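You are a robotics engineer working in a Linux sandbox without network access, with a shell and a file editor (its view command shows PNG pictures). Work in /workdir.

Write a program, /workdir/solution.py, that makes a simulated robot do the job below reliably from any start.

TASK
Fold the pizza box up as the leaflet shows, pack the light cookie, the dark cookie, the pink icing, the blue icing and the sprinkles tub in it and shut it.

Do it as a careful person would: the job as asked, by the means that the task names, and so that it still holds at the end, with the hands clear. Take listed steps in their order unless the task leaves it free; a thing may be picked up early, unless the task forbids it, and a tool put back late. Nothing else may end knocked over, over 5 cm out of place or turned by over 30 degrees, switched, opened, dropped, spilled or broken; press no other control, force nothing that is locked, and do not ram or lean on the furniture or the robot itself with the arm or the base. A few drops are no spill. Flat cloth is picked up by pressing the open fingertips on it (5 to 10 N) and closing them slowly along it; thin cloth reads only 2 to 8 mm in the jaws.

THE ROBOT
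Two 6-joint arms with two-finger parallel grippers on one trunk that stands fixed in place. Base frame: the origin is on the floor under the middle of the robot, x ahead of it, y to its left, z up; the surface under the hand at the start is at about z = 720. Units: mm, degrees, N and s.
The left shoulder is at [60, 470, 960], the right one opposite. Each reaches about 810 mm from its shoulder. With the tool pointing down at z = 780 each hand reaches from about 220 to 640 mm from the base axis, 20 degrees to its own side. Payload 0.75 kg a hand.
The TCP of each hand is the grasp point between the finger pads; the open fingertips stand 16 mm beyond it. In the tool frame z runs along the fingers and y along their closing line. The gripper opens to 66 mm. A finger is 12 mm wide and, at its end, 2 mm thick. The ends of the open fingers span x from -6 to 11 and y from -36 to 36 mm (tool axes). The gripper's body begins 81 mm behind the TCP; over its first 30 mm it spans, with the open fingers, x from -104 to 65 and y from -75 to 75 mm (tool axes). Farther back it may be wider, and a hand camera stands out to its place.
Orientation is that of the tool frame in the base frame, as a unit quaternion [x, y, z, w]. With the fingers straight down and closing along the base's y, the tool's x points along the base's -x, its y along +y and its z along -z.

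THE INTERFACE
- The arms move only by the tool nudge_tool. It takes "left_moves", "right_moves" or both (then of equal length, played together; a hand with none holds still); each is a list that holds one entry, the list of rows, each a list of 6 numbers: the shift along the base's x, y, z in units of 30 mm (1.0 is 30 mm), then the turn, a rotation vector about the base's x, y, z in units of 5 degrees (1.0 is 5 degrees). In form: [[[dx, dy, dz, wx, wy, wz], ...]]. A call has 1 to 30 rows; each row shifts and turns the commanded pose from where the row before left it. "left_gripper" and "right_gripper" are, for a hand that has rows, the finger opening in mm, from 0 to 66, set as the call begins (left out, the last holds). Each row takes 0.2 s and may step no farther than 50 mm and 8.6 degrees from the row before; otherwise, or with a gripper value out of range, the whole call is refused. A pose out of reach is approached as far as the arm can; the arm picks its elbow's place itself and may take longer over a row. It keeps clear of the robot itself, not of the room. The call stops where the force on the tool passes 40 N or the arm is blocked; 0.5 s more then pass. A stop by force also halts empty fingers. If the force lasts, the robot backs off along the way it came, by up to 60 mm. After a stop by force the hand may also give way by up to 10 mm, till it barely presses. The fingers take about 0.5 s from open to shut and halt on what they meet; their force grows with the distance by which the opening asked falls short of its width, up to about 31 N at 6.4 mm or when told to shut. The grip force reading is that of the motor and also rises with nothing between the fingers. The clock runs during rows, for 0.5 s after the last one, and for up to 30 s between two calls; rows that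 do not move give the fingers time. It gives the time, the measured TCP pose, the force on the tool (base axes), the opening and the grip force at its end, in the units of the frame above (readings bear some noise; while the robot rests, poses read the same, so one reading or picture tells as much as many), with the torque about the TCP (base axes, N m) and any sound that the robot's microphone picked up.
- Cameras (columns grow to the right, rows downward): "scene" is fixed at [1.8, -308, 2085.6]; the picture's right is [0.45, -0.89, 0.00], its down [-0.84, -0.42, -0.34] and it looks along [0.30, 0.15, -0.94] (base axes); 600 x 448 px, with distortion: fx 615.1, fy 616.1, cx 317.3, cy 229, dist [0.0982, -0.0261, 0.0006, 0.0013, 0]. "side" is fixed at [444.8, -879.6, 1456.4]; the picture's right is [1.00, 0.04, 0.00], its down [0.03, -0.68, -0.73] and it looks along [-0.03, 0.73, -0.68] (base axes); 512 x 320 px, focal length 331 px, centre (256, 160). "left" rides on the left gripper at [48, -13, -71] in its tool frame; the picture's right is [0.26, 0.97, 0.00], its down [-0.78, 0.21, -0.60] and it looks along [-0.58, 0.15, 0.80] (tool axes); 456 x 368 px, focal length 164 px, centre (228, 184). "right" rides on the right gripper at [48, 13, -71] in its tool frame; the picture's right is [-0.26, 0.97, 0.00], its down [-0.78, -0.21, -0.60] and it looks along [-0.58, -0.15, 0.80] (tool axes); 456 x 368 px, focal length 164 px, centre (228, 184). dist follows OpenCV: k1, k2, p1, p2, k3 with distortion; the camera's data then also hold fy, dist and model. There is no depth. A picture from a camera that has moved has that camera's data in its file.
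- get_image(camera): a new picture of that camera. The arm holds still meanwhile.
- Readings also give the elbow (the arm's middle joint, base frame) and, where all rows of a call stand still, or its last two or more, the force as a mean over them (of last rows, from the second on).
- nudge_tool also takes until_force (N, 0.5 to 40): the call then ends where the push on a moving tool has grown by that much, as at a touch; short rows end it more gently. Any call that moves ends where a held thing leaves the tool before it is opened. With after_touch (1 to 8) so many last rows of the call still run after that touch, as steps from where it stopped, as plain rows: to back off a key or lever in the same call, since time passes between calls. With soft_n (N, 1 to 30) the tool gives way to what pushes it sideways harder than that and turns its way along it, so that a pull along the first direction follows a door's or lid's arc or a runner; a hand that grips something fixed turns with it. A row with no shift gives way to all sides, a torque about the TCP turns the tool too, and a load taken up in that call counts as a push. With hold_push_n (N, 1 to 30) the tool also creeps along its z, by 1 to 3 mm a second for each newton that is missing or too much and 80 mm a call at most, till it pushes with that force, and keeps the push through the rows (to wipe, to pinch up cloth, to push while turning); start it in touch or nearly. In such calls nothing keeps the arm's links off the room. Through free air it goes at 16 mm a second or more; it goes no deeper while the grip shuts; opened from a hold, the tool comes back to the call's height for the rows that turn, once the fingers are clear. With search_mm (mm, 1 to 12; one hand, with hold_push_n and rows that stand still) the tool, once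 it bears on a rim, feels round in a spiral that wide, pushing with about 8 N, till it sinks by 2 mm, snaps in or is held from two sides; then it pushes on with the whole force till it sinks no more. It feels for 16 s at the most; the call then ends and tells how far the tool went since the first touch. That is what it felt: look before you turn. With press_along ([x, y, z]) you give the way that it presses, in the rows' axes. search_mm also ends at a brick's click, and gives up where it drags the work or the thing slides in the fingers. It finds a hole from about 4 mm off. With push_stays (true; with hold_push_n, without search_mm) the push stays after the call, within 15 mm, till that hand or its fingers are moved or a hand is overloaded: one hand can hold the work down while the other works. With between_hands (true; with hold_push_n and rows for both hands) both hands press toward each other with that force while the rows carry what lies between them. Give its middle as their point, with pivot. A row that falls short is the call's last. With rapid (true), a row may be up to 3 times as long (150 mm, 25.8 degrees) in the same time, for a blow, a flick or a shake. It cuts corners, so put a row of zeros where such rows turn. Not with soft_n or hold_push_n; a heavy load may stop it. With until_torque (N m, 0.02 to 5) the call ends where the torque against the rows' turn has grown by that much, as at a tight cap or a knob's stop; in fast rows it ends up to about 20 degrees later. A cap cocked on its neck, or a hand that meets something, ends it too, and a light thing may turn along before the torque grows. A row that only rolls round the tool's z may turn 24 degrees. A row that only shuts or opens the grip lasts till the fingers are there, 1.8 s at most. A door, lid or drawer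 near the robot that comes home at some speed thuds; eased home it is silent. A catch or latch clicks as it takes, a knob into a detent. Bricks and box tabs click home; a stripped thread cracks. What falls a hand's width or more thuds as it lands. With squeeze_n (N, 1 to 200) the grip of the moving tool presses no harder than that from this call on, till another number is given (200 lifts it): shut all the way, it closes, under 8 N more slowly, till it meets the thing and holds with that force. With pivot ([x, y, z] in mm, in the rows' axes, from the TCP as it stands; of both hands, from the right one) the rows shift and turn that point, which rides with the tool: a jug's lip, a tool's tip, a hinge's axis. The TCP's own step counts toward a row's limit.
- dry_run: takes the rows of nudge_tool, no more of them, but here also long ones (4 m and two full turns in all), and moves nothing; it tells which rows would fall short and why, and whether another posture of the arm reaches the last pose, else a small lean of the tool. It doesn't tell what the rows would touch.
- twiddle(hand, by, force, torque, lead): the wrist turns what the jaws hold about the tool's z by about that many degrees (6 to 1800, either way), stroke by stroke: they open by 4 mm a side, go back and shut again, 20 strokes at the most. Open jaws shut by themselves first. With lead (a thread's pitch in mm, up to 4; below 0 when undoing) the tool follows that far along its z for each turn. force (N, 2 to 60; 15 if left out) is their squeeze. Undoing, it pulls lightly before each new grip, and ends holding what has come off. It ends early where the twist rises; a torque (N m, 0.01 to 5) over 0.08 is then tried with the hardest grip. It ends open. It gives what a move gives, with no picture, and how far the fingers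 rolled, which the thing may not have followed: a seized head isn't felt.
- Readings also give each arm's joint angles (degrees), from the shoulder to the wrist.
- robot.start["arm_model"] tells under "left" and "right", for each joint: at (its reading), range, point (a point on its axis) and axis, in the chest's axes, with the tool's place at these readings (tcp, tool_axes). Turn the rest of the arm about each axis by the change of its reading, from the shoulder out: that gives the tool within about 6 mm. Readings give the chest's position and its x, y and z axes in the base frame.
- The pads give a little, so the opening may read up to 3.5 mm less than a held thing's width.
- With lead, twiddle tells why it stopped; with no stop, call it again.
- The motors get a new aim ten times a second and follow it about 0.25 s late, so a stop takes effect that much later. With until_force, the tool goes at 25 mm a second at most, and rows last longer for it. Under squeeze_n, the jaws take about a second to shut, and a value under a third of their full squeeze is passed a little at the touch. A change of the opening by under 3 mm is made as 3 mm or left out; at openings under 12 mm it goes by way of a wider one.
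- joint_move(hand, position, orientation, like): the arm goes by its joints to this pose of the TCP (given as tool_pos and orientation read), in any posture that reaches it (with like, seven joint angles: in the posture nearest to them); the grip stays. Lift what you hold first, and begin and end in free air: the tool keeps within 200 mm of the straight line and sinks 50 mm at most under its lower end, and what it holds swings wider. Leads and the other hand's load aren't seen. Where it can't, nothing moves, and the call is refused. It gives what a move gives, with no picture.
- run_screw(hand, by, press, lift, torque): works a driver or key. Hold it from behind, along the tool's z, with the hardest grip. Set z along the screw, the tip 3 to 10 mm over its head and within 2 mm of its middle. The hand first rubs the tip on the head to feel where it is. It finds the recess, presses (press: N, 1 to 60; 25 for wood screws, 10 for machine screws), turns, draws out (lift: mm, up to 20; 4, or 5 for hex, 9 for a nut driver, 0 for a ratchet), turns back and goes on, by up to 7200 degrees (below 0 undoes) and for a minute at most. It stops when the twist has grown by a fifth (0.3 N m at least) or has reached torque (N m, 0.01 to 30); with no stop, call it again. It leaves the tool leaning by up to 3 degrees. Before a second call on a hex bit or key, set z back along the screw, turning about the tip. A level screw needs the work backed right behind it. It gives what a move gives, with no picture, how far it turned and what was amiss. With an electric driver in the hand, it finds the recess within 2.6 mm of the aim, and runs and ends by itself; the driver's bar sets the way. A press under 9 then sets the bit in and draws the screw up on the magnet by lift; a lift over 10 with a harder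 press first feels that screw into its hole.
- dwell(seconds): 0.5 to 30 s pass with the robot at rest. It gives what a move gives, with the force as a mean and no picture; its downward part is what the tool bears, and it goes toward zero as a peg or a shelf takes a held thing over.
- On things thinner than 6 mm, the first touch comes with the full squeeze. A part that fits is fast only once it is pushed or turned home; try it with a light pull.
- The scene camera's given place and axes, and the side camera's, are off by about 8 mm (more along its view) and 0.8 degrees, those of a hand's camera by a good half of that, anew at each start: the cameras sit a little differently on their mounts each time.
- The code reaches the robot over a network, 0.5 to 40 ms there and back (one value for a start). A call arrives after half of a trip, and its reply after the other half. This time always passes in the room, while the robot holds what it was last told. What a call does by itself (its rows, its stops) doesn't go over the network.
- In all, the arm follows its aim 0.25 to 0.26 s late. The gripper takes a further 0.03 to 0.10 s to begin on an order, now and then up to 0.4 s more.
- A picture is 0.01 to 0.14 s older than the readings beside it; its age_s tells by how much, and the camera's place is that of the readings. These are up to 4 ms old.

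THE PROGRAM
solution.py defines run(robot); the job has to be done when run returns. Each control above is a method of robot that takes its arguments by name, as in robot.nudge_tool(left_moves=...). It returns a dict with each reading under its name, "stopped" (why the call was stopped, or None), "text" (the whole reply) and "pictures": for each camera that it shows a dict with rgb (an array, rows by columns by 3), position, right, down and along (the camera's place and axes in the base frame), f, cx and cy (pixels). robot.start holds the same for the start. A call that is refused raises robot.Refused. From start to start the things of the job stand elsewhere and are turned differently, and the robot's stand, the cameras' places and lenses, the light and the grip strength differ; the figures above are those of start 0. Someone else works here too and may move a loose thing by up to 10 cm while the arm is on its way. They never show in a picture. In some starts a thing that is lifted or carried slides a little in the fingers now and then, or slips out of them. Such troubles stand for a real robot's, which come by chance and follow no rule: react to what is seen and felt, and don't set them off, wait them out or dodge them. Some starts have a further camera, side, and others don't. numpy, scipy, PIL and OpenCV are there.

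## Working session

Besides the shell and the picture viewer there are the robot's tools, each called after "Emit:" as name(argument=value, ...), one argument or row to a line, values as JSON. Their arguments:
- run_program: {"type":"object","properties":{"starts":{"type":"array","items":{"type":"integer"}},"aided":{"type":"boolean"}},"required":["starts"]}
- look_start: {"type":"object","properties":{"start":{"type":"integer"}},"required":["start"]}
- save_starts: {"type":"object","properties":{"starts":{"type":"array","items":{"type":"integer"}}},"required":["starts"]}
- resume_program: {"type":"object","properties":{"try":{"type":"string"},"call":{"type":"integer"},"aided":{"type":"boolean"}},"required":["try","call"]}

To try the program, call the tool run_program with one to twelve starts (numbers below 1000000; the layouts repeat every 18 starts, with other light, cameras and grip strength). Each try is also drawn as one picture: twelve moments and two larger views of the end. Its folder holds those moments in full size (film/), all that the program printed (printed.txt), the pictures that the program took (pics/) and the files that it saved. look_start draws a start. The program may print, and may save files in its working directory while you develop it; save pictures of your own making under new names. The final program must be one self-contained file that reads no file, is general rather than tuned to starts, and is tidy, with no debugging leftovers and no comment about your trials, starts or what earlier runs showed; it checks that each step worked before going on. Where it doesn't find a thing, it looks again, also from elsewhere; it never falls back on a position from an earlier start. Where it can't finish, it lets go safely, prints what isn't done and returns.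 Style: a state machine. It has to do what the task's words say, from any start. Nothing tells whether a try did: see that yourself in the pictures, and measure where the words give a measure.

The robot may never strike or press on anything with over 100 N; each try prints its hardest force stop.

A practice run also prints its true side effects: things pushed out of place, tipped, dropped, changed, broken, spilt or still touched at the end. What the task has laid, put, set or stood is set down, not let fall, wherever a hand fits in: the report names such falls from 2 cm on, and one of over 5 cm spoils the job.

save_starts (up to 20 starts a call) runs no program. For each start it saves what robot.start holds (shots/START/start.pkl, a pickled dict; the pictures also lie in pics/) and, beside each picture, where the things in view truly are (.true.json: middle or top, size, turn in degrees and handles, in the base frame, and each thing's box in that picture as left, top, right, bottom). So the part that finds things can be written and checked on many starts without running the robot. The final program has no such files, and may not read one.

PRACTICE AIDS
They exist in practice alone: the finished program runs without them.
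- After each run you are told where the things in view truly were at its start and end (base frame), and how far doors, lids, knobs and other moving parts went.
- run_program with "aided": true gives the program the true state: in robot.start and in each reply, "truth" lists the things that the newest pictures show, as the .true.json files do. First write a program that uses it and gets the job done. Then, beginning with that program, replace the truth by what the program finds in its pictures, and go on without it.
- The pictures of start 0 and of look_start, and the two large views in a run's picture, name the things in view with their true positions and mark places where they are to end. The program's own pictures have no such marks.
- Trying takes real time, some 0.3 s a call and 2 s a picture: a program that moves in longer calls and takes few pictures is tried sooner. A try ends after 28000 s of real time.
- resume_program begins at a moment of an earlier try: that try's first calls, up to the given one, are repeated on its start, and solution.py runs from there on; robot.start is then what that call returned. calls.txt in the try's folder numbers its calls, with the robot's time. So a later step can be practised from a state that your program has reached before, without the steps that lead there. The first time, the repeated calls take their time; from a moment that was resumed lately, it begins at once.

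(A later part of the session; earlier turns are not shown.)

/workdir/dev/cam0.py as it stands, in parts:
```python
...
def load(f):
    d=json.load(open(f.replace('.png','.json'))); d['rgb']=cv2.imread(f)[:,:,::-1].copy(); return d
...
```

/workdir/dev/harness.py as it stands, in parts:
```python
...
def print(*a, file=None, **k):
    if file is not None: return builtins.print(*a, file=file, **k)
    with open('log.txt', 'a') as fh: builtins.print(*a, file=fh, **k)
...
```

```bash
cd /workdir; cat src/f_folding.py
```

```text
# ---------------------------------------------------------------------------------------- folding
# A crease keeps about two thirds of an angle at which it has been held, so each is bent well past its aim.

SET_TIME = 8
FLIPS = (1, -1)


def styles(*tilts):
    return [(tilt, flip) for tilt in tilts for flip in FLIPS]


def kept(angle):
    """Where a crease comes to rest after it was held at this angle."""
    return .645 * (angle - 12)


class Folder(Bench):
    """The right hand's work on the card. Each action starts from what was last seen."""

    def __init__(self, robot):
        super().__init__(robot)
        self.tabs, self.level = 0, False

    def pinch_ear(self, crease, style):
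        """Grips a flat ear across its width, with one fingertip in the slit beside it."""
        arm = self.right

        def pose(out, up, lean):
            return crease.hand(crease.at(out, up), lean, *style)

        self.approach(arm, pose(21, 60, -2), 60)
        for out, lean in ((21, -2), (23, -1), (21, -3)):
            arm.line(pose(out, 6, lean), push=0 * Z)
            arm.settle()
            arm.line(pose(out, 0, lean), push=-7 * Z)
            arm.grip(34, rows=5, squeeze=12)
            if 40 < arm.gap < 44:
                arm.line(pose(23, -1.5, 0))
                arm.grip(0, rows=3)
                return
            arm.grip(60)
        raise Trouble('the fingers missed the ear')

    def moved(self, pose, place, share=1):
        """Where a pose that is fixed to the card goes as the card is carried to a place (x, y, yaw)."""
        shift = share * (place - self.box.values[:3])
        R = turn(shift[2] * Z)
        return self.box.middle + shift * (1, 1, 0) + R @ (pose[0] - self.box.middle), R @ pose[1]

    def carry(self, place):
        shift = place - self.box.values[:3]
        count = int(max(np.hypot(*shift[:2]) / 15, abs(shift[2]) / 3)) + 2
        self.right.follow([self.moved(self.right.aim, place, (k + 1) / count) for k in range(count)])
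        self.box = self.box.placed(*place)

    def move_blank(self, place):
        """Slides the flat blank under the open fingertips, by the end that is farther from where it belongs."""
        def plan(y, heading, lean):
            pose = self.box.at(0, y, 2), turn(heading * Z) @ turn(lean * Y) @ DOWN
            return [shifted(pose, 50 * Z), pose, self.moved(pose, place, .5), shifted(self.moved(pose, place), 50 * Z)]

        arm, goal = self.right, self.box.placed(*place)
        ends = sorted((y for y in (-80, 0, 120, 240) if self.box.at(0, y, 0)[0] > 290),
                      key=lambda y: -np.linalg.norm(goal.at(0, y, 0) - self.box.at(0, y, 0)))
        _, (above, on, *_) = arm.easiest(plan, [(y, heading, lean) for y in ends[:1] or [-120]
                                                for lean in (0, -20) for heading in (0, 45, -45)])
        self.approach(arm, above, 66)
        arm.line(on, step=15)
        arm.bear([on], -15 * Z)
        self.carry(place)
        arm.shift(50 * Z, push=0 * Z)

    def move_box(self, place):
        """Slides the box by a side wall."""
        def plan(side, flip):
            crease = self.box.crease(('side', side))
            pose = crease.hand(crease.at(1, 20), 0, 0, flip)
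            return [shifted(pose, 60 * Z), pose, shifted(self.moved(pose, place), 60 * Z), self.moved(pose, place)]

        arm = self.right
        _, (above, grip, *_) = arm.easiest(plan, styles(*[side for side in (FAR, NEAR) if self.box['side', side] > 80]))
        self.approach(arm, above, 30)
        arm.line(grip)
        self.take_card()
        self.carry(place)
        arm.grip(30)
        arm.shift(60 * Z)

    def take_card(self):
        """Shuts the right hand on the faces of the card."""
        self.right.grip(0, rows=3)
        if not 1 < self.right.gap < 5:
            raise Trouble('the fingers missed the card')

    def lift_side(self, side):
        """Levers a flat side wall up by its front ear, in three strokes."""
        arm, crease = self.right, self.box.crease(('side', side), -118)

        def stroke(tilt, flip, out=23):
            return [crease.hand(crease.at(out, -1, lean), lean, tilt, flip) for lean in range(1, 47, 3)]

        style, poses = arm.easiest(stroke, styles(10, -10))
        self.pinch_ear(crease, style)
        self.expect({('side', side): 76, ('ear', side, FRONT): 0})
        for squeeze in (200, 200, 12):
            arm.grip(0, rows=4, squeeze=squeeze)
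            arm.follow(poses, push=-2 * Z)
            arm.hold(SET_TIME)
            arm.grip(47)
            arm.follow(stroke(*style, out=25)[-2::-2], push=-3 * Z)
        arm.shift(70 * Z, push=0 * Z)

    def stand_side(self, side, top):
        """Takes a half-raised side wall by its middle and bends it inward."""
        arm, crease = self.right, self.box.crease(('side', side))
        edge = WALL * cos_sin(self.box['side', side])[0]

        def plan(*style):
            around = crease.hand(crease.at(max(12, edge - 22), 14), -12, *style)
            return [shifted(around, 60 * Z), around] + [crease.hand(crease.at(0, 27, lean) + 6 * crease.out, lean, *style)
                                                        for lean in np.linspace(-12, top - 87, 14)]

        _, (above, around, *bend) = arm.easiest(plan, styles(0, 12, -12, 22, -22))
        self.approach(arm, above, 60)
        self.expect({('side', side): kept(top), ('ear', side, FRONT): 0, ('ear', side, BACK): 0})
        arm.line(around)
        arm.grip(30)
        arm.line(bend[0], gap=0)
        arm.grip(0)
        arm.grip(7)
        self.take_card()
        arm.follow(bend[1:9], push=-2 * Z)
        arm.follow(bend[9:], push=-6 * Z)
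        arm.hold(SET_TIME + 2)
        arm.follow(bend[:1:-1], push=0 * Z)
        arm.grip(30, rows=3)
        arm.shift(70 * Z)

    def fold_ear(self, side, end):
        """Turns an ear in; once it is over the flat card, the hand presses down so that the box stays put."""
        arm, name = self.right, ('ear', side, end)
        crease = Crease(self.box.at(side * HALF_WIDTH, end * 93.3, 26), end * self.box.axes[:, 1], -side * self.box.axes[:, 0])
        start, top = self.box[name], 150 if end == BACK else 138

        def plan(flip, first=start, last=top):
            return [(crease.at(44, 0, angle),
                     tool_axes(flip * crease.ray(angle + 90), -Z - np.interp(angle, (10, 20), (0, .05)) * crease.ray(angle)))
                    for angle in np.linspace(first, last, int(abs(last - first) / 6) + 2)]

        (flip,), bend = arm.easiest(plan, [(1,), (-1,)])
        self.approach(arm, shifted(bend[0], 55 * Z), 30)
        arm.line(bend[0])
        self.take_card()
        self.expect({('side', side): self.box['side', side], name: kept(top)})
        free = sum(np.linspace(start, top, len(bend)) < 14)
        arm.follow([shifted(pose, 2 * Z) for pose in bend[:free]])
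        sunk = arm.bear(bend[free:], -12 * Z)
        arm.hold(SET_TIME)
        arm.follow([shifted(pose, sunk) for pose in plan(flip, top, kept(top) + 6)])
        arm.grip(30)
        arm.shift(60 * Z, push=0 * Z)

    def tip_over(self, end):
        """Starts the front or back crease by tipping the box over it, held by an ear."""
        arm, name = self.right, 'back' if end == BACK else 'front'

        def plan(side, *style):
            crease = self.box.crease(name, side * 60)
            return [crease.hand(crease.at(-3.2, 19, lean), lean, *style) for lean in np.linspace(0, -50, 14)]

        arm_styles = [(side, *style) for side in (NEAR, FAR) for style in styles(0, 12, -12)]
        _, poses = arm.easiest(plan, arm_styles)
        self.approach(arm, shifted(poses[0], 60 * Z), 30)
        arm.line(poses[0])
        self.take_card()
        self.expect({name: 20 if end == BACK else 25})
        arm.press(-9 * Z)
        arm.follow(poses)
        arm.hold(SET_TIME)
        arm.follow(poses[::-1])
        arm.grip(20)
        arm.shift(70 * Z, push=0 * Z)

    def raise_front(self):
        """Slides the fingers along the half-raised front flap and stands it up."""
        arm, crease = self.right, self.box.crease('front')

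        def plan(*style):
            grip = crease.hand(crease.at(29, 19), -55, *style)
            outside = shifted(grip, 75 * (crease.ray(self.box['front'] + 2) - (grip[1][:, 2] @ crease.axis) * crease.axis))
            bend = [crease.hand(crease.at(0, 33, lean), lean, *style) for lean in np.linspace(-55, 0, 14)]
            return [drawn_back(bend[4], 80), outside, grip] + bend

        _, (away, outside, grip, *bend) = arm.easiest(plan, styles(0, 12, -12, 22, -22, 30, -30))
        self.approach(arm, outside, 40)
        arm.line(grip)
        self.take_card()
        self.expect({'front': 51})
        arm.follow(bend, push=-3 * Z)
        arm.hold(SET_TIME)
        arm.follow(bend[:3:-1], push=0 * Z)
        arm.grip(20)
        arm.line(away)

    def inner_wall(self, front, ridge, inner, out, off=0):
        """A point of the inner front wall with the creases at these angles, and off its outer face."""
        crease = self.box.with_angles({'front': front, 'ridge': ridge}).crease('inner')
        return crease.at(out, -off, inner)

    def roll_front(self):
        """Bends the front flap's upper half over into the box."""
        arm, crease, start = self.right, self.box.crease('front'), self.box['front']

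        def bent(fold, lean, gap, tilt, flip):
            tip, R = crease.hand(self.inner_wall(90, fold / 2, fold / 2, 32, 1.5) - 15 * crease.out, lean, tilt, flip)
            return tip - flip * R[:, 1] * gap / 2, R

        def plan(*style):
            poses = [crease.hand(self.inner_wall(start + (90 - start) * k, 32.5 * k, 32.5 * k, 32) - 15 * k * crease.out,
                                 start - 90 + (155 - start) * k, *style) for k in np.linspace(0, 1, 28)]
            return [drawn_back(poses[0], 45)] + poses

        style, (outside, *bend) = arm.easiest(plan, styles(0, 12, -12, 22, -22, 30, -30))
        self.approach(arm, outside, 34)
        arm.line(bend[0])
        self.take_card()
        self.expect({'front': 52, 'ridge': 58, 'inner': 18})
        arm.follow(bend[1:7], push=-9 * Z)
        arm.follow(bend[7:])
        for fold, lean, gap in ((75, 60, 10), (88, 55, 17), (100, 48, 24), (112, 40, 30), (125, 30, 30), (138, 22, 30),
                                (150, 15, 30)):
            arm.line(bent(fold, lean, gap, *style), swing=3, push=-6 * Z, gap=gap)
        arm.hold(SET_TIME)
        arm.follow([bent(fold, 15, 30, *style) for fold in np.linspace(150, 90, 7)], push=0 * Z)
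        arm.shift(50 * Z)

    def astride(self, angles, out, lean, gap, tilt, flip):
        """The pose with one fingertip on the inner front wall and the other outside the box."""
        tip, R = self.box.crease('front').hand(self.inner_wall(*angles, out, HALF_THICKNESS), lean, tilt, flip)
        return tip + flip * R[:, 1] * gap / 2, R

    def lock_front(self):
        """Stands the front wall up by its rolled top and squeezes the inner wall down against it."""
        arm, crease = self.right, self.box.crease('front')
        start = vec(self.box['front'], self.box['ridge'], self.box['inner'])

        def plan(*style):
            return [self.astride(start + (vec(90, 95, 15) - start) * k, 41 - 3 * k, 15 * k - 20, 64, *style)
                    for k in np.linspace(0, 1, 16)]

        style, poses = arm.easiest(plan, styles(0, 12, -12))
        self.approach(arm, shifted(poses[0], 45 * Z + 8 * crease.out), 64)
        self.expect({'front': 90, 'ridge': 81, 'inner': 98, ('ear', NEAR, FRONT): 90, ('ear', FAR, FRONT): 90},
                    {'front': 52, 'ridge': 54, 'inner': 53}, {'front': 52, 'ridge': 28, 'inner': 84})
        arm.line(poses[0])
        arm.follow(poses[1:6], push=-5 * Z)
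        arm.follow(poses[6:])
        arm.clicks, held_up = 0, 0.
        for inner in (20, 29, 38, 46, 54, 62, 70, 78, 78, 78, 78):
            gap = (crease.origin - self.inner_wall(90, 92, inner, 38, HALF_THICKNESS)) @ crease.out + HALF_THICKNESS
            pose = self.astride((90, 92, inner), 38, 0, gap, *style)
            with suppress(Slipped):
                arm.line(shifted(pose, held_up * Z), push=-4 * Z, gap=gap)
            held_up = max(0, arm.pose[0][2] - pose[0][2] - 5)
            if inner == 78 and not held_up:
                break
        self.rock_tabs()

    def seat_tabs(self):
        """Takes the front wall again when it stands with only one tab home."""
        arm, crease = self.right, self.box.crease('front')
        _, (above, around) = arm.easiest(lambda *style: [crease.hand(crease.at(-3.3, z), 0, *style) for z in (75, 13)],
                                         styles(0, 12, -12))
        self.approach(arm, above, 44)
        self.expect({'front': 90, 'ridge': 81, 'inner': 98}, {'front': 52, 'ridge': 54, 'inner': 53})
        arm.line(around)
        arm.clicks = 0
        self.rock_tabs()

    def rock_tabs(self):
        """Shuts the fingers on the doubled front wall and rocks it until both tabs have clicked."""
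        arm, crease = self.right, self.box.crease('front')
        tip, R = arm.pose
        tip = tip + ((crease.origin - tip) @ crease.out - 3.3) * crease.out
        for rise in (1, 3, 5, 8):
            with suppress(Slipped):
                arm.line((tip + rise * Z, R), push=0 * Z, gap=0)
            arm.grip(0)
            if arm.gap < 11:
                break
        tip = arm.pose[0]
        for lean in (3, 6, 9, 12, 15, 6, -4, 6, 12, 18):
            if self.tabs + arm.clicks < 2:
                arm.line((tip, turn(lean * crease.axis) @ R), swing=3, push=-5 * Z)
        self.tabs += arm.clicks
        arm.grip(40)
        arm.line((tip + 55 * Z, R), push=0 * Z)

    def level_ridge(self):
        """Presses the front wall's ridge down level."""
        arm, crease = self.right, self.box.crease('front')
        _, (above, on) = arm.easiest(lambda *style: [crease.hand(crease.at(-3, z), 0, *style) for z in (85, 50)], styles(0))
        self.approach(arm, above, 0)
        arm.line(on, step=12)
        arm.press(-16 * Z)
        arm.line(above, push=0 * Z)
        self.level = True

    def fold_wing(self, side):
        """Lifts the lid by the front end of a wing and twists that wing over, while the left hand holds the box."""
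        arm, name, slope = self.right, ('wing', side), self.box.slope
        start, top, level, steep = self.box[name], 160, max(slope, 27), 55

        def pose(slope, angle, slant, flip, back=0):
            box = self.box.sloped(slope)
            crease, along = box.crease(name, 292), box.crease('flap').out
            cos, sin = cos_sin(slant)
            return (crease.at(32, 0, angle) + back * along,
                    tool_axes(flip * crease.ray(angle + 90), -cos * along - sin * crease.ray(angle)))

        def plan(*style):
            lifted = pose(level, start, *style)
            return ([pose(level, kept(top), *style, 60), (pose(slope, start, *style, 55)[0], lifted[1]),
                     (pose(slope, start, *style)[0], lifted[1]), lifted]
                    + [pose(angle, start, *style) for angle in np.linspace(level, steep, 7)]
                    + [pose(steep, angle, *style) for angle in np.linspace(start, top, 25)])

        style, (away, outside, around, lifted, *bend) = arm.easiest(plan, styles(30, 34, 38))
        self.pin()
        self.approach(arm, outside, 34)
        arm.line(around)
        arm.line(lifted, gap=8)
        self.take_card()
        self.expect({'back': 25, 'lid': 0, name: 90})
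        arm.follow(bend[:7], push=-4 * self.box.sloped(steep).crease('flap').out)
        arm.follow(bend[7:])
        arm.hold(SET_TIME + 2)
        arm.follow([pose(steep + (level - steep) * k, top + (kept(top) - top) * k, *style) for k in np.linspace(0, 1, 12)], push=0 * Z)
        arm.grip(30)
        arm.line(away)
        self.unpin()

    def fold_flap(self):
        """Bends the lid's flap only so far that it stays springy, for its spring holds the lid shut."""
        arm, slope, start, top = self.right, self.box.slope, self.box['flap'] + 4, 118

        def pose(slope, angle, flip):
            crease = self.box.sloped(slope).crease('flap')
            return crease.hand(crease.at(24, 0, angle), angle - 90, 0, flip)

        def plan(flip):
            bend = [pose(slope - 4 * k, start + (top - start) * k, flip) for k in np.linspace(0, 1, 20)]
            return [drawn_back(pose(slope, kept(top), flip), 60), drawn_back(bend[0], 50)] + bend

        (flip,), (away, outside, *bend) = arm.easiest(plan, [(1,), (-1,)])
        self.pin()
        self.approach(arm, outside, 50)
        arm.line(bend[0])
        self.take_card()
        self.expect({'back': self.box['back'], 'lid': self.box['lid'], 'flap': 65})
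        arm.follow(bend[1:])
        arm.hold(SET_TIME + 2)
        arm.follow([pose(slope - 4 + 4 * k, top + (kept(top) - top) * k, flip) for k in np.linspace(0, 1, 12)])
        arm.grip(36)
        arm.line(away)
        self.unpin()
```

```bash
cd /workdir; cat dev/harness.py dev/opts.py dev/mk.sh dev/l.sh; cat tmp/dry.py tmp/ed.py tmp/lib2.py
```

```text
# ======================================================================== DEV HARNESS
import pickle, glob, time, os, sys
np.set_printoptions(suppress=True, precision=1, linewidth=220)
TNAME = {'front': 'front wall', 'ridge': 'wall top', 'inner': 'inner wall', 'back': 'back wall', 'lid': 'lid', 'flap': 'lid flap'}
for _s, _w in ((NEAR, 'right'), (FAR, 'left')):
    TNAME['side', _s] = _w + ' side'; TNAME['wing', _s] = _w + ' lid wing'
    TNAME['ear', _s, FRONT] = _w + ' front ear'; TNAME['ear', _s, BACK] = _w + ' back ear'
def short(n): return n[:2] if isinstance(n, str) else n[0][0] + 'NF'[n[1] < 0] + ('' if len(n) < 3 else 'bf'[n[2] < 0])
import builtins
def print(*a, file=None, **k):
    if file is not None: return builtins.print(*a, file=file, **k)
    with open('log.txt', 'a') as fh: builtins.print(*a, file=fh, **k)
class Dev:
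    truth, fresh, views, gauge, clock, calls, items = {}, {}, [], None, 0., 0, {}
def true_values():
    T = Dev.fresh
    if 'pizza box' not in T: return None
    m = {'right side': (91.5, 0), 'left side': (-91.5, 0), 'front wall': (0, -96.5), 'back wall': (0, 96.5)}
    pa = [(0, 0)] + [v for k, v in m.items() if 'pizza box ' + k in T]
    pb = [T['pizza box']['centre'][:2]] + [T['pizza box ' + k]['pivot'][:2] for k in m if 'pizza box ' + k in T]
    pa, pb = np.array(pa, float), np.array(pb); H = (pa - pa.mean(0)).T @ (pb - pb.mean(0))
    yaw = np.degrees(np.arctan2(H[0, 1] - H[1, 0], H[0, 0] + H[1, 1])) % 360 if len(pa) > 2 else T['pizza box']['yaw'] % 360
    c = pb.mean(0) - turn(yaw * Z)[:2, :2] @ pa.mean(0)
    return np.r_[c, yaw, [Dev.truth.get('pizza box ' + TNAME[n], {}).get('now', 0.) for n in BLANK.names[1:]]]
def gauged(v):
    if Dev.gauge is None or v is None: return v
    mine, true = Dev.gauge; v = v.copy(); d = mine[2] - true[2]
    v[:2] = mine[:2] + turn(d * Z)[:2, :2] @ (v[:2] - true[:2]); v[2] += d
    return v
def pack_pic(p): return {**p, 'rgb': cv2.imencode('.png', np.ascontiguousarray(p['rgb']))[1]}
def record(job, kind, expected, names, views):
    t = gauged(true_values())
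    with open('looks.pkl', 'ab') as f:
        pickle.dump(dict(kind=kind, state=job.state, clock=Dev.clock, calls=Dev.calls, expected=expected, names=names, truth=t, raw=true_values(),
                         seen=list(Dev.fresh), things=dict(Dev.fresh), got=job.box.values.copy(), rig=job.rig.values.copy(), nominal=job.rig.nominal, views=views), f)
    return t
Dev.verbose = None
def peek(what, hand):
    if what is True: return ''
    cam, *names = what; Dev.fresh = {}; Dev.job.robot.get_image(camera=cam or hand); t = gauged(true_values())
    return ' '.join(f'{short(n)}={Dev.truth["pizza box " + TNAME[n]]["now"]:.0f}' + '?' * ('pizza box ' + TNAME[n] not in Dev.fresh) for n in names) + ('' if t is None else f' d{(t[:3] - Dev.job.box.values[:3]).round().astype(int)} t{Dev.fresh["pizza box"].get("tilt")}')
def say(*a): print(f'{Dev.clock:.0f}s#{Dev.calls}', *a)
def patch(cls, name):
    def deco(g):
        f = getattr(cls, name); setattr(cls, name, lambda s, *a, **k: g(f, s, *a, **k))
    return deco
@patch(Bench, 'view')
def _(f, s, camera):
    v = f(s, camera); Dev.views.append((camera, pack_pic(Dev.picture), v.joints)); return v
@patch(Bench, 'look')
def _(f, s, *a, **k):
    expected, names, Dev.views, Dev.fresh = s.box.values.copy(), list(s.unsure), [], {}
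    out = f(s, *a, **k); t = record(s, 'look', expected, names, Dev.views)
    if t is None:
        print('   saw', (s.box.values[:3] - expected[:3]), *[f'{short(n)}={s.box[n]:.0f}' for n in names]); return out
    e = s.box.values - t
    bad = [n for n in BLANK.names[1:] if n in names or abs(e[Box.index(n)]) > 4]
    print('   moved', (t[:3] - expected[:3]).round().astype(int), 'err', e[:3], *[f'{short(n)}={t[Box.index(n)]:.0f}({e[Box.index(n)]:+.0f})' for n in bad])
    if USE_TRUTH:
        v = s.box.values.copy(); v[3:] = t[3:]
        if abs(e[:2]).max() > 6 or abs(e[2]) > 2: v[:3] = t[:3]
        s.box = Box(v)
    return out
@patch(Bench, 'approach')
def _(f, s, arm, pose, gap):
    expected, Dev.views, Dev.fresh = s.box.values.copy(), [], {}
    try: return f(s, arm, pose, gap)
    finally:
        if EXTRA and not Dev.views: s.view(arm.hand); s.view('scene')
        if Dev.views: record(s, 'approach', expected, [], Dev.views)
@patch(Job, 'survey')
def _(f, s):
    Dev.views, Dev.fresh = [], {}; out = f(s); t = true_values()
    record(s, 'survey', s.box.values.copy(), [], Dev.views)
    if t is not None: Dev.gauge = s.box.values[:3].copy(), t[:3]
    say('survey', s.box.values[:3], None if t is None else s.box.values[:3] - t[:3], 'longer', round(s.right.longer, 1)); return out
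for _n in LOUD:
    @patch(Job, _n)
    def _(f, s, *a, _n=_n, **k):
        say(_n, *[x for x in a if np.size(x) < 4 and not isinstance(x, Arm)]); old = Dev.verbose; Dev.verbose = VERBOSE.get(_n, old)
        try: return f(s, *a, **k)
        finally: Dev.verbose = old
def snapshot(job):
    d = {k: v for k, v in job.__dict__.items() if k not in ('robot', 'left', 'right', 'rig', 'box')}
    arms = {a.hand: {k: v for k, v in a.__dict__.items() if k not in ('robot', 'fault', 'reading')} for a in (job.left, job.right)}
    return dict(job=d, arms=arms, rig=(job.rig.values, job.rig.nominal), box=job.box.values, dev=(Dev.truth, Dev.gauge, Dev.calls),
                key=(Dev.clock, Dev.last['left_tool_pos'], Dev.last['right_tool_pos']))
def restore(job, r):
    for fn in sorted(glob.glob('/workdir/runs/*/state.pkl'))[::-1]:
        with open(fn, 'rb') as f:
            while True:
                try: S = pickle.load(f)
                except Exception: break
                if not isinstance(S, dict) or 'key' not in S: break
                c, l, rr = S['key']
                if abs(c - r['clock']) < .25 and np.allclose(l, r['left_tool_pos'], atol=1) and np.allclose(rr, r['right_tool_pos'], atol=1):
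                    job.__dict__.update(S['job']); job.rig.values[:], job.rig.nominal = S['rig']; job.box = Box(S['box'])
                    job.visits = dict.fromkeys(job.TRIES, 0)
                    for a in (job.left, job.right): a.__dict__.update(S['arms'][a.hand])
                    Dev.truth, Dev.gauge, Dev.calls = S['dev']; print('restored', fn.split('/')[-2], c, job.state); return
    print('NOT restored'); raise SystemExit
@patch(Job, 'step')
def _(f, s):
    with open('state.pkl', 'ab') as fh: pickle.dump(snapshot(s), fh)
    with open('steps.txt', 'a') as fh: print(Dev.calls, Dev.clock, s.state, file=fh)
    if s.state == STOP_AT:
        if s.stale: s.look()
        s.state = 'done'; return
    f(s)
def run(robot):
    Dev.last, Dev.clock = robot.start, robot.start['clock']
    for n in ('nudge_tool', 'joint_move', 'dwell', 'get_image'):
        def g(_f=getattr(robot, n), _n=n, **k):
            r = _f(**k); Dev.calls += 1; Dev.clock = r.get('clock', Dev.clock)
            if 'left_tool_pos' in r: Dev.last = r
            if _n == 'get_image':
                Dev.picture = r['pictures'][k['camera']]; T = {t['name']: t for t in r.get('truth') or []}; Dev.fresh.update(T); Dev.truth.update(T)
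            if Dev.verbose and _n == 'nudge_tool':
                for a in (Dev.job.left, Dev.job.right):
                    if a.hand + '_moves' in k:
                        p = a.pose_at(np.delete(r[a.hand + '_joint angles'], 2) * JOINT_SIGN[a.hand])[0]; B = Dev.job.box
                        say(a.hand[0], ((p - B.middle) @ B.axes).round().astype(int), 'e', ((p - a.aim[0]) @ B.axes).round().astype(int), 'F', (r[a.hand + '_ft_force'] @ B.axes).round().astype(int),
                            'g', k.get(a.hand + '_gripper', ''), r[a.hand + '_finger_gap'], r[a.hand + '_finger_force'], peek(Dev.verbose, a.hand))
            if r.get('stopped'): say('STOP', str(r['stopped'])[15:90]); print(Dev.calls, r['text'], file=open('stops.txt', 'a'))
            for l in r['text'].split('\n'):
                if l.startswith('heard'): say(l[:70])
            return r
        setattr(robot, n, g)
    job = Dev.job = Job(robot)
    if robot.start['clock'] > .5: restore(job, robot.start)
    t0 = time.process_time()
    try: MAIN(job)
    finally: say('end', job.state, 'cpu', round(time.process_time() - t0))


USE_TRUTH, EXTRA, STOP_AT = True, False, 'back_wall'
LOUD = 'move_blank move_box lift_side stand_side fold_ear tip_over raise_front roll_front lock_front fold_wing fold_flap'.split()
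VERBOSE = {'lock_front': ('', 'front', 'ridge', 'inner', ('ear', NEAR, FRONT), ('ear', FAR, FRONT), ('side', NEAR), ('side', FAR))}
def MAIN(job):
    job.TRIES['front_wall'] = 7
    job.run()
#!/bin/bash
cd /workdir; cat src/*.py dev/${1:-opts}.py dev/harness.py > solution.py; python3 -c "import ast;ast.parse(open('solution.py').read())"
#!/bin/bash
# usage: l.sh run [tail]
cd /workdir; for D in runs/$1*; do echo "== $D"; awk '{ if ($0 ~ /^   /) printf "%s", substr($0,3); else printf "\n%s", $0 } END {print ""}' $D/log.txt | sed -E 's/ +/ /g; s/\[ /[/g; s/ \]/]/g; s/moved /m/g; s/ err \[[^]]*\]//g; s/^[0-9]+s//' | cut -c1-170 | tail -n ${2:-100}; done
"""Kinematic dry run: no physics, the card does what is expected."""
from lib2 import *
exec(''.join(open(f).read() for f in sorted(glob.glob('/workdir/src/*.py'))))
np.set_printoptions(suppress=True,precision=0,linewidth=200)
start=pickle.load(open('/workdir/shots/13/start.pkl','rb'))
class R0: start=start; Refused=KeyError
ST=dict(m=99,low=99,calls=0,x=0); W={}
def track_(s):
    ST['m']=min(ST['m'],s.margin(s.aim)); ST['low']=min(ST['low'],(hull(s.aim)[2:,2]-HULL[2:,3]).min()-TABLE); ST['x']=max(ST['x'],(hull(s.aim)[:,0]+HULL[:,3]).max())
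Arm.joints=property(lambda s:s.__dict__.get('q',np.delete(start[s.hand+'_joint angles'],2)*JOINT_SIGN[s.hand]))
Arm.gap=property(lambda s:s.__dict__.get('g',66))
def send(s,rows,gap=None,squeeze=200):
    ST['calls']+=1; s.clicks+=1
    if gap is not None: s.g={4:52.,6:40.}.get(squeeze) or {0:2.,34:42.}.get(gap,gap)
def jump(s,pose): s.q=s.solve(pose); s.command=links(s.hand,s.feed())[0]; ST['calls']+=1; track_(s)
_rows=Arm.rows
def rows(s): track_(s); return _rows(s)
Arm.send=send; Arm.jump=jump; Arm.hold=lambda s,t:None; Arm.rows=rows
Bench.view=lambda s,c:None; agreement=lambda *a:1.; support=lambda *a:1.
find_thing=lambda v,t,m,h,floor=4:vec(*W[t.name][:2],TABLE+floor); find_tray=lambda v:W['tray']
_tr=Job.transfer
def tr(s,arm,thing,a,goal,b):
    _tr(s,arm,thing,a,goal,b); W[thing.name]=goal; ST['note']=f"{arm.hand[0].upper()}{'' if s.in_box(goal,0) else goal[:2]} t{np.degrees(np.arccos(-a[2,2])):.0f}"
Job.transfer=tr
def track(b,*a):
    return b.with_angles({'back':17}) if b['back']==20 else b
L=pickle.load(open('/workdir/tmp/layouts.pkl','rb'))
FOLDED={**{e:88 for e in EARS},('side',1):89,('side',-1):89,'front':90,'ridge':82,'inner':97,'back':18,'lid':-2,('wing',1):90,('wing',-1):90,'flap':68}
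def dry(st,place=None,state='sides',angles={},loud=True):
    T=L[st]; W.update({t.name:np.array(T[t.name]['centre']) for t in THINGS}); b=T['pizza box']
    c=np.mean([W[t.name][:2] for t in THINGS],0); yaw=T['pink icing']['yaw']; u=turn(yaw*Z)[:2,:2]; c=c+u@vec(0,8.7)
    W['tray']=np.array([c+u@vec(85*i,135*j) for i,j in((1,1),(1,-1),(-1,-1),(-1,1))],np.float32)
    J=Job(R0); J.tray=W['tray']; J.box=Box.flat(*(place or (*b['centre'][:2],b['yaw']%360))).with_angles(angles); J.state=state
    for a in (J.left,J.right): a.jump(PARKED[a.hand])
    for n in 'move_blank move_box lift_side stand_side fold_ear tip_over raise_front roll_front lock_front level_ridge fold_wing fold_flap pack shut_lid press_lid'.split():
        def g(*a,_f=getattr(J,n),_n=n):
            ST.update(m=99,low=99,x=0,note=''); out=_f(*a)
            if loud: print(f"{_n[:6]}{ST['note'] or [int(x) for x in (a[0][:2] if 'move' in _n else a)]} m{ST['m']:.0f}"+f" z{ST['low']:.0f} x{ST['x']:.0f}"*(loud>1),end='; ')
            return out
        setattr(J,n,g)
    ST['calls']=0; t0=time.time(); print(st,end=' '); J.run(); print('->',J.state,ST['calls'],round(time.time()-t0))
if __name__=='__main__':
    if len(sys.argv)==1: dry(15,loud=2)
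    elif sys.argv[1]=='pack':
        for st in L: dry(st,(402,-215,187),'packing',FOLDED)
    else:
        for st in L: dry(st,loud=False)
def sub(p,a,b,n=1):
    p='/workdir/'+p; s=open(p).read(); assert a in s,(p,a); open(p,'w').write(s.replace(a,b) if n==0 else s.replace(a,b,n))
def between(p,a,b,new):
    p='/workdir/'+p; s=open(p).read(); i=s.index(a); j=s.index(b,i) if b else len(s); open(p,'w').write(s[:i]+new+s[j:])
import sys, json, glob, pickle, time
def srcs(*names): return ''.join(open(f).read() for n in names for f in sorted(glob.glob(f'/workdir/src/{n}_*.py')))
def loadpic(f):
    import cv2
    d=json.load(open(f.replace('.png','.json'))); d['rgb']=cv2.imread(f)[:,:,::-1].copy(); return d
def records(run):
    out=[]
    with open(glob.glob(f'/workdir/runs/{run}*/looks.pkl')[0],'rb') as f:
        while True:
            try: out.append(pickle.load(f))
            except EOFError: return out
def mkviews(r, G):
    import cv2, numpy as np
    rig=G['Rig'].__new__(G['Rig']); rig.values=r['rig'].copy(); rig.nominal=r['nominal']
    return [G['View'](rig,c,{**p,'rgb':cv2.imdecode(p['rgb'],1)},j) for c,p,j in r['views']]
def short(n): return n[:2] if isinstance(n, str) else n[0][0] + 'NF'[n[1] < 0] + ('' if len(n) < 3 else 'bf'[n[2] < 0])
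```

```bash
cd /workdir; cat src/d_vision.py; ls runs | tail -8; python3 - <<'E'
import pickle,numpy as np
L=pickle.load(open('tmp/layouts.pkl','rb'))
for st,T in L.items():
    b=T['pizza box']
    print(st, np.round(b['centre'][:2]), round(b['yaw']%360), [ (k[:4],np.round(T[k]['centre'][:2]).astype(int).tolist()) for k in ['light cookie','dark cookie','pink icing','blue icing','sprinkles tub']], round(T['pink icing']['yaw']))
print(list(T))
E
```

```text
# ---------------------------------------------------------------------------------------- seeing the card

STEADY = vec(.5, .5, .5, .12, .12, .12)     # how far a hand camera strays from its calibration


class Rig:
    """The arms' faults and the errors of the cameras' mounts (a shift and a turn each), as one vector."""
    FAULT = {'left': slice(0, 12), 'right': slice(12, 24)}
    MOUNT = {'left': slice(24, 30), 'right': slice(30, 36), 'scene': slice(36, 42), 'side': slice(42, 48)}
    DOUBT = vec(*(2, 2, 2, 4, 2.5, 3.5, 5, 5, 3, .4, .4, 0) * 2, *(6, 6, 8, .5, .5, .5) * 2, *(8, 8, 15, .8, .8, .8) * 2)

    def __init__(self, start):
        self.values, self.nominal = np.zeros(len(self.DOUBT)), {}
        for camera, picture in start['pictures'].items():
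            eye = vec(*picture['position'])
            R = Rotation.from_matrix(np.c_[picture['right'], picture['down'], picture['along']]).as_matrix()
            if camera in SHOULDER:
                tool = Rotation.from_quat(start[camera + '_orientation']).as_matrix()
                eye, R = (eye - start[camera + '_tool_pos']) @ tool - TIP, tool.T @ R
            self.nominal[camera] = eye, R

    def camera_pose(self, camera, joints):
        """The camera's place and axes, and how it moves with each of the values."""
        eye, R = self.nominal[camera]
        twists = np.zeros((len(self.values), 6))
        if camera in SHOULDER:
            (tip, tool), points, axes = links(camera, joints, self.values[self.FAULT[camera]])
            eye, R = tip + tool @ eye, tool @ R
            twists[self.FAULT[camera]] = [*map(spin, axes, points), *freedoms(np.eye(3), points[0])]
        error = self.values[self.MOUNT[camera]]
        eye, R = eye + R @ error[:3], R @ turn(error[3:])
        twists[self.MOUNT[camera]] = freedoms(R, eye)
        return eye, R, twists


class View:
    """A picture, prepared for finding edges, and the pose of the camera that took it."""

    def __init__(self, rig, camera, picture, joints=None):
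        self.rig, self.camera, self.joints, self.slack = rig, camera, joints, np.zeros(6)
        self.rgb = np.ascontiguousarray(picture['rgb'])
        self.focal = vec(picture['f'], picture.get('fy', picture['f']))
        self.centre = vec(picture['cx'], picture['cy']) - .5
        self.distortion = vec(*picture.get('dist', (0,) * 5))
        brightest = self.rgb.max(2)
        dark = (brightest < .36 * np.percentile(brightest, 92)).astype(np.uint8)
        robot = cv2.dilate(cv2.erode(dark, np.ones((7, 7))), np.ones((15, 15)))
        self.clear = (1 - robot).astype(np.float32)
        self.clear[:3] = self.clear[-3:] = self.clear[:, :3] = self.clear[:, -3:] = 0
        self.level = np.log(cv2.GaussianBlur(self.rgb[..., 1:].mean(2, dtype=np.float32), (0, 0), .7) + 20)
        self.faint = .025 + 2.5 * np.median(abs(self.level[2:] - self.level[:-2])[robot[1:-1] == 0])
        self.place()

    def place(self):
        """Sets the camera's pose from the rig and this view's own slack."""
        eye, R, self.twists = self.rig.camera_pose(self.camera, self.joints)
        self.eye, self.R = eye + R @ self.slack[:3], R @ turn(self.slack[3:])

    def project(self, points):
        local = (points - self.eye) @ self.R
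        x, y = np.moveaxis(np.clip(local[..., :2] / np.maximum(local[..., 2:], 1), -1.6, 1.6), -1, 0)
        k1, k2, p1, p2, k3 = self.distortion
        r2 = x * x + y * y
        gain = 1 + r2 * (k1 + r2 * (k2 + r2 * k3))
        bent = (x * gain + 2 * p1 * x * y + p2 * (r2 + 2 * x * x), y * gain + p1 * (r2 + 2 * y * y) + 2 * p2 * x * y)
        return np.stack(bent, -1) * self.focal + self.centre

    @staticmethod
    def read(image, pixels):
        """The image's values at rows of pixels."""
        if not pixels.size:
            return np.zeros(pixels.shape[:2])
        return cv2.remap(image, pixels.astype(np.float32), None, cv2.INTER_LINEAR, borderMode=cv2.BORDER_CONSTANT)

    def strength(self, response):
        """From 0 for no edge to 1 for a plain one."""
        response = np.maximum(response, 0) ** 2
        return response / (response + self.faint ** 2)

    def edge_maps(self, spread):
        """For each of eight directions, where an edge across it is within so many pixels."""
        down, right = np.gradient(2 * self.level)
        disc = cv2.getStructuringElement(cv2.MORPH_ELLIPSE, (2 * spread + 1,) * 2)
        maps = []
        for c, s in zip(*cos_sin(np.arange(8) * 22.5)):
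            across = abs(c * right + s * down) - abs(c * down - s * right)
            near = cv2.dilate((self.strength(across) * self.clear).astype(np.float32), disc)
            maps.append((cv2.GaussianBlur(near, (0, 0), spread / 2) - cv2.GaussianBlur(near, (0, 0), 4 * spread)) * self.clear)
        return np.array(maps)


class Edges:
    """The card's edges that a view would show: cut edges, as steps or dark strips, and outer folds."""

    def __init__(self, box, view, chosen=slice(None), masked=True):
        part, fold = BLANK.part[chosen], BLANK.fold[chosen]
        R = box.R[part]
        point = box.points()[chosen]
        along, face = np.einsum('nij,nj->ni', R, BLANK.along[chosen]), R[:, :, 2]
        other = box.R[np.take(BLANK.parent, part), :, 2]
        sight = unit(view.eye - point)
        out = np.cross(along, face)
        facing = (sight * face).sum(1)
        strip = ~fold & ((sight * out).sum(1) > 0)
        convex = (np.minimum(facing, (sight * other).sum(1)) < -.05) & (box.values[part + 2] > 40)
        seen_face = face * np.sign(facing)[:, None]
        point += HALF_THICKNESS * np.where(fold[:, None], -unit(face + other + 1e-6), seen_face * ~strip[:, None])
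        pixel, *nudged = view.project(point + np.r_[[0 * along], [along, out, seen_face]])
        tangent, outward, upward = nudged - pixel
        normal = unit(tangent[:, ::-1] * (1, -1) + 1e-9)
        normal *= np.where((normal * outward).sum(1) < 0, -1, 1)[:, None]
        width = 2 * HALF_THICKNESS * abs((normal * upward).sum(1)) * strip
        weight = np.minimum(np.linalg.norm(tangent, axis=1) / .4, 1) * np.where(fold, .5 * convex, 1)
        keep = (weight > 0) & ((point - view.eye) @ view.R[:, 2] > 30) & ~box.hides(point, view.eye)
        if masked:
            keep &= view.read(view.clear, pixel[:, None])[:, 0] > .99
        self.view, self.part, self.point, self.weight = view, part[keep], point[keep], weight[keep]
        self.pixel, self.normal, self.width = pixel[keep], normal[keep], width[keep]
        self.bright = (~fold & (strip | (seen_face[:, 2] > .8)))[keep]

    def response(self, offsets):
        """How plainly each edge shows at these distances across it."""
        half = self.width[:, None] / 2

        def level(shift):
            return self.view.read(self.view.level, self.pixel[:, None] + self.normal[:, None] * (offsets + shift)[..., None])

        inside, outside = level(-half - 1), level(half + 1)
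        step = inside - level(-half + 1)
        step = np.where(self.bright[:, None], step, abs(step))
        line = np.minimum(inside, outside) - level(0 * half)
        return np.where(half > .25, np.maximum(.6 * step, 1.5 * line), step)

    def support(self):
        """How much the picture speaks for these edges, less what chance would give."""
        return self.weight @ (self.view.strength(self.response(vec(-.6, 0, .6)).max(1)) - .4)

    def match(self, reach):
        """For each edge: its miss in pixels, a weight, and how its pixel moves with a twist of the card."""
        offsets = np.arange(-reach - .5, reach + .6, .5)
        response = self.response(offsets)
        liking = np.sqrt(np.maximum(response, 0)) * self.view.strength(response) * np.exp(-.5 * (offsets / reach) ** 2)
        liking[:, 1:-1] *= (response[:, 1:-1] >= response[:, :-2]) & (response[:, 1:-1] >= response[:, 2:])
        best = liking[:, 1:-1].argmax(1) + 1
        before, peak, after = (response[np.arange(len(best)), best + k] for k in (-1, 0, 1))
        miss = offsets[best] + .25 * np.clip((after - before) / np.maximum(2 * peak - before - after, 1e-6), -1, 1)
        weight = self.weight * self.view.strength(peak) * (liking[np.arange(len(best)), best] > 0)
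        pull = np.einsum('kni,ni->nk', self.view.project(self.point + np.eye(3)[:, None]) - self.pixel, self.normal)
        return miss, weight, np.c_[pull, np.cross(self.point, pull)]

    def search(self, maps, pixels):
        """The coarse support for each of many placings, given as the pixels where the edges would be."""
        direction = np.round(np.degrees(np.arctan2(self.normal[:, 1], self.normal[:, 0])) / 22.5).astype(int) % 8
        cell = np.clip(np.round(pixels), 0, vec(*maps.shape[:0:-1]) - 1).astype(int)
        return maps[direction, cell[..., 1], cell[..., 0]] @ self.weight


def grid(*axes):
    return np.stack(np.meshgrid(*axes), -1).reshape(-1, len(axes))


def locate(box, view, reach, swing):
    """The card as it is folded, at the place within reach (mm) and swing (degrees) where the view shows it."""
    for spread, step in ((3, 9), (1, 3)):
        maps = view.edge_maps(spread)
        shifts = grid(*[np.arange(-reach, reach + 1, step)] * 2, [0])
        found = []
        for yaw in box.yaw + np.arange(-swing, swing + .1, step / 4):
            edges = Edges(box.placed(*box.values[:2], yaw), view, slice(0, None, 3), masked=False)
            score = edges.search(maps, view.project(edges.point + shifts[:, None]))
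            found.append((score.max(), *(box.middle + shifts[score.argmax()])[:2], yaw))
        box, reach, swing = box.placed(*max(found)[1:]), 15, 4.5
    return box


def fit(box, views, reaches, doubt=0., rig_doubt=0., slack_doubt=None, guess=None):
    """Fits the card's values, the rig and each view's slack to the edges, each as far as its doubt allows."""
    rig, size = views[0].rig, len(box.values)
    guess = box.values if guess is None else guess
    slack = [STEADY * (view.camera in SHOULDER) if slack_doubt is None else slack_doubt for view in views]
    scale = np.r_[doubt + np.zeros(size), rig_doubt + np.zeros(len(rig.values)), np.ravel(slack)]
    first = size + len(rig.values)
    for reach in reaches:
        rows, misses, weights = [], [], []
        for k, view in enumerate(views):
            edges = Edges(box, view)
            miss, weight, pull = edges.match(reach)
            row = np.zeros((len(miss), len(scale)))
            row[:, :size] = pull @ box.twists().T * BLANK.carries[np.r_[0, 0, :size - 2]].T[edges.part]
            row[:, size:first] = -pull @ view.twists.T
            row[:, first + 6 * k:first + 6 * k + 6] = -pull @ np.transpose(freedoms(view.R, view.eye))
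            rows.append(row * scale), misses.append(miss), weights.append(weight)
        J, miss, weight = map(np.concatenate, (rows, misses, weights))
        state = np.r_[box.values - guess, rig.values, np.ravel([view.slack for view in views])]
        state = state / np.where(scale > 0, scale, np.inf)
        step, stiffness = np.zeros(len(scale)), np.ones(len(scale))
        for spread in np.geomspace(reach / 2, max(reach / 6, .5), 5):
            trust = weight / (1 + ((miss - J @ step) / spread) ** 2) / (2 * spread) ** 2
            step = np.linalg.solve(J.T @ (J * trust[:, None]) + np.diag(stiffness), J.T @ (trust * miss) - stiffness * state)
            strain = ((state + step)[first:].reshape(-1, 6) ** 2).mean(1)
            stiffness[first:] = np.repeat(1 / (1 + strain / 4), 6)
        step *= scale
        box = Box(box.values + step[:size])
        rig.values += step[size:first]
        for view, change in zip(views, step[first:].reshape(-1, 6)):
            view.slack += change
            view.place()
    return box


def agreement(box, views):
    """The share of the card's visible edges that the views bear out."""
    edges = [Edges(box, view) for view in views]
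    return .4 + sum(e.support() for e in edges) / max(sum(e.weight.sum() for e in edges), 20)


def find_blank(view):
    """The flat blank in a view of the scene."""
    box = locate(Box.flat(400, -250, 180), view, 200, 60)
    box = fit(box, [view], (3, 2), np.r_[9, 9, 3, np.zeros(len(box.values) - 3)])
    if agreement(box, [view]) < .5:
        raise Trouble('the blank is not to be seen')
    return box


def register(box, view):
    """Gives a hand camera's view the slack that brings the card's edges onto those in its picture."""
    edges, maps = Edges(box, view, slice(0, None, 2), masked=False), view.edge_maps(3)
    swings = grid(np.arange(-13, 13.1, 1.3), np.arange(-13, 13.1, 1.3), np.arange(-8, 8.1, 2))
    turned = view.R @ Rotation.from_rotvec(np.radians(-swings)).as_matrix() @ view.R.T
    found = []
    for closer in np.arange(-30, 31, 10):
        shift = closer * unit(edges.point.mean(0) - view.eye)
        score = edges.search(maps, view.project(view.eye + (edges.point - view.eye - shift) @ turned.transpose(0, 2, 1)))
        found.append((score.max(), *(shift @ view.R), *swings[score.argmax()]))
    view.slack += max(found)[1:]
    view.place()
    fit(box, [view], (8, 6, 4, 3, 2, 2), slack_doubt=vec(30, 30, 30, 6, 6, 6))


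def calibrate(box, views):
    """Fits the rig to many views of the flat blank; gives the blank and the views that agree."""
    for view in views:
        if view.camera in SHOULDER:
            register(box, view)
    sure = [view for view in views if agreement(box, [view]) > .6]
    doubt = np.r_[50, 50, 5, np.zeros(len(box.values) - 3)]
    box = fit(box, sure or views, (3, 3, 3, 2), doubt, Rig.DOUBT)
    for view in views:
        view.slack[:] = 0
        view.place()
    box = fit(box, views, (5, 3, 2, 1.5), doubt, Rig.DOUBT)
    return box, [view for view in views if agreement(box, [view]) > .6]


def support(box, views, chosen=slice(None)):
    return sum(Edges(box, view, chosen).support() for view in views)


def scan(box, views, name, expected):
    """The card with this crease at the angle that the views show; it takes evidence to leave the expected one."""
    chosen = BLANK.carries[BLANK.names.index(name)][BLANK.part] | (BLANK.part == 0)
    angles = np.r_[box[name], np.arange(-6, 125, 3.)]
    scores = [support(box.with_angles({name: angle}), views, chosen) - min(abs(angle - expected) / 4, 6) for angle in angles]
    return box.with_angles({name: angles[np.argmax(scores)]})


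def track(expected, views, names=()):
    """The card as the views show it, of which the first is the scene's. The named creases may be anywhere."""
    doubt = np.r_[30, 30, 10, np.full(len(BLANK.names) - 1, 2. * bool(names))]
    doubt[[Box.index(name) for name in names]] = 8
    for reach, swing in ((126, 36), (216, 90)):
        boxes = [fit(box, views, (5, 3, 2), doubt * (doubt > 8)) for box in (expected, locate(expected, views[0], reach, swing))]
        box = max(boxes, key=lambda box: support(box, views))
        for _ in range(2):
            for name in names:
                box = scan(box, views, name, expected[name])
            box = fit(box, views, (3, 2, 1.5), doubt)
        if agreement(box, views) > .6:
            break
    return box
059_start11
059_start13
059_start6
060_start6
061_start1
061_start3
061_start6
061_start8
0 [ 364. -161.] 161 [('ligh', [333, 193]), ('dark', [345, 117]), ('pink', [420, 193]), ('blue', [430, 117]), ('spri', [503, 155])] -90
1 [ 375. -152.] 146 [('ligh', [334, 212]), ('dark', [344, 136]), ('pink', [421, 209]), ('blue', [429, 133]), ('spri', [503, 168])] -92
2 [ 408. -250.] 148 [('ligh', [328, 92]), ('dark', [345, 17]), ('pink', [415, 98]), ('blue', [430, 23]), ('spri', [500, 65])] -86
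3 [ 413. -246.] 165 [('ligh', [524, 62]), ('dark', [523, 139]), ('pink', [438, 74]), ('blue', [439, 151]), ('spri', [361, 123])] 82
4 [ 411. -230.] 166 [('ligh', [283, 139]), ('dark', [290, 62]), ('pink', [369, 133]), ('blue', [375, 57]), ('spri', [450, 90])] -94
5 [ 317. -239.] 213 [('ligh', [415, 145]), ('dark', [402, 70]), ('pink', [497, 118]), ('blue', [483, 43]), ('spri', [564, 55])] -109
6 [ 516. -304.] 189 [('ligh', [567, 25]), ('dark', [543, 98]), ('pink', [481, 11]), ('blue', [459, 84]), ('spri', [393, 35])] 100
7 [ 494. -320.] 206 [('ligh', [333, 93]), ('dark', [345, 17]), ('pink', [420, 93]), ('blue', [430, 17]), ('spri', [503, 55])] -90
8 [ 401. -181.] 153 [('ligh', [287, 213]), ('dark', [292, 136]), ('pink', [373, 205]), ('blue', [376, 128]), ('spri', [452, 159])] -95
9 [ 454. -261.] 170 [('ligh', [283, 143]), ('dark', [295, 67]), ('pink', [370, 143]), ('blue', [380, 67]), ('spri', [453, 105])] -90
10 [ 393. -168.] 195 [('ligh', [464, 98]), ('dark', [454, 174]), ('pink', [377, 101]), ('blue', [369, 177]), ('spri', [295, 142])] 88
11 [ 306. -295.] 175 [('ligh', [283, 93]), ('dark', [295, 17]), ('pink', [370, 93]), ('blue', [380, 17]), ('spri', [453, 55])] -90
12 [ 442. -243.] 148 [('ligh', [392, 157]), ('dark', [390, 80]), ('pink', [478, 141]), ('blue', [474, 65]), ('spri', [553, 89])] -100
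13 [ 358. -161.] 180 [('ligh', [331, 256]), ('dark', [341, 179]), ('pink', [418, 253]), ('blue', [426, 176]), ('spri', [500, 212])] -92
14 [ 443. -316.] 189 [('ligh', [367, 118]), ('dark', [360, 41]), ('pink', [452, 95]), ('blue', [442, 19]), ('spri', [522, 38])] -105
15 [ 383. -336.] 171 [('ligh', [342, 52]), ('dark', [341, -25]), ('pink', [427, 37]), ('blue', [425, -39]), ('spri', [503, -14])] -100
16 [ 307. -263.] 158 [('ligh', [281, 150]), ('dark', [288, 73]), ('pink', [368, 144]), ('blue', [372, 67]), ('spri', [448, 100])] -94
17 [ 302. -185.] 183 [('ligh', [352, 228]), ('dark', [341, 152]), ('pink', [435, 202]), ('blue', [422, 126]), ('spri', [503, 140])] -108
['pizza box', 'light cookie', 'pizza box inside', 'dark cookie', 'pink icing', 'blue icing', 'sprinkles tub', 'teal party tray', 'pizza box front wall', 'pizza box wall top', 'pizza box inner wall', 'pizza box right front ear', 'pizza box left front ear', 'pizza box right side', 'pizza box left side', 'pizza box back wall']
```

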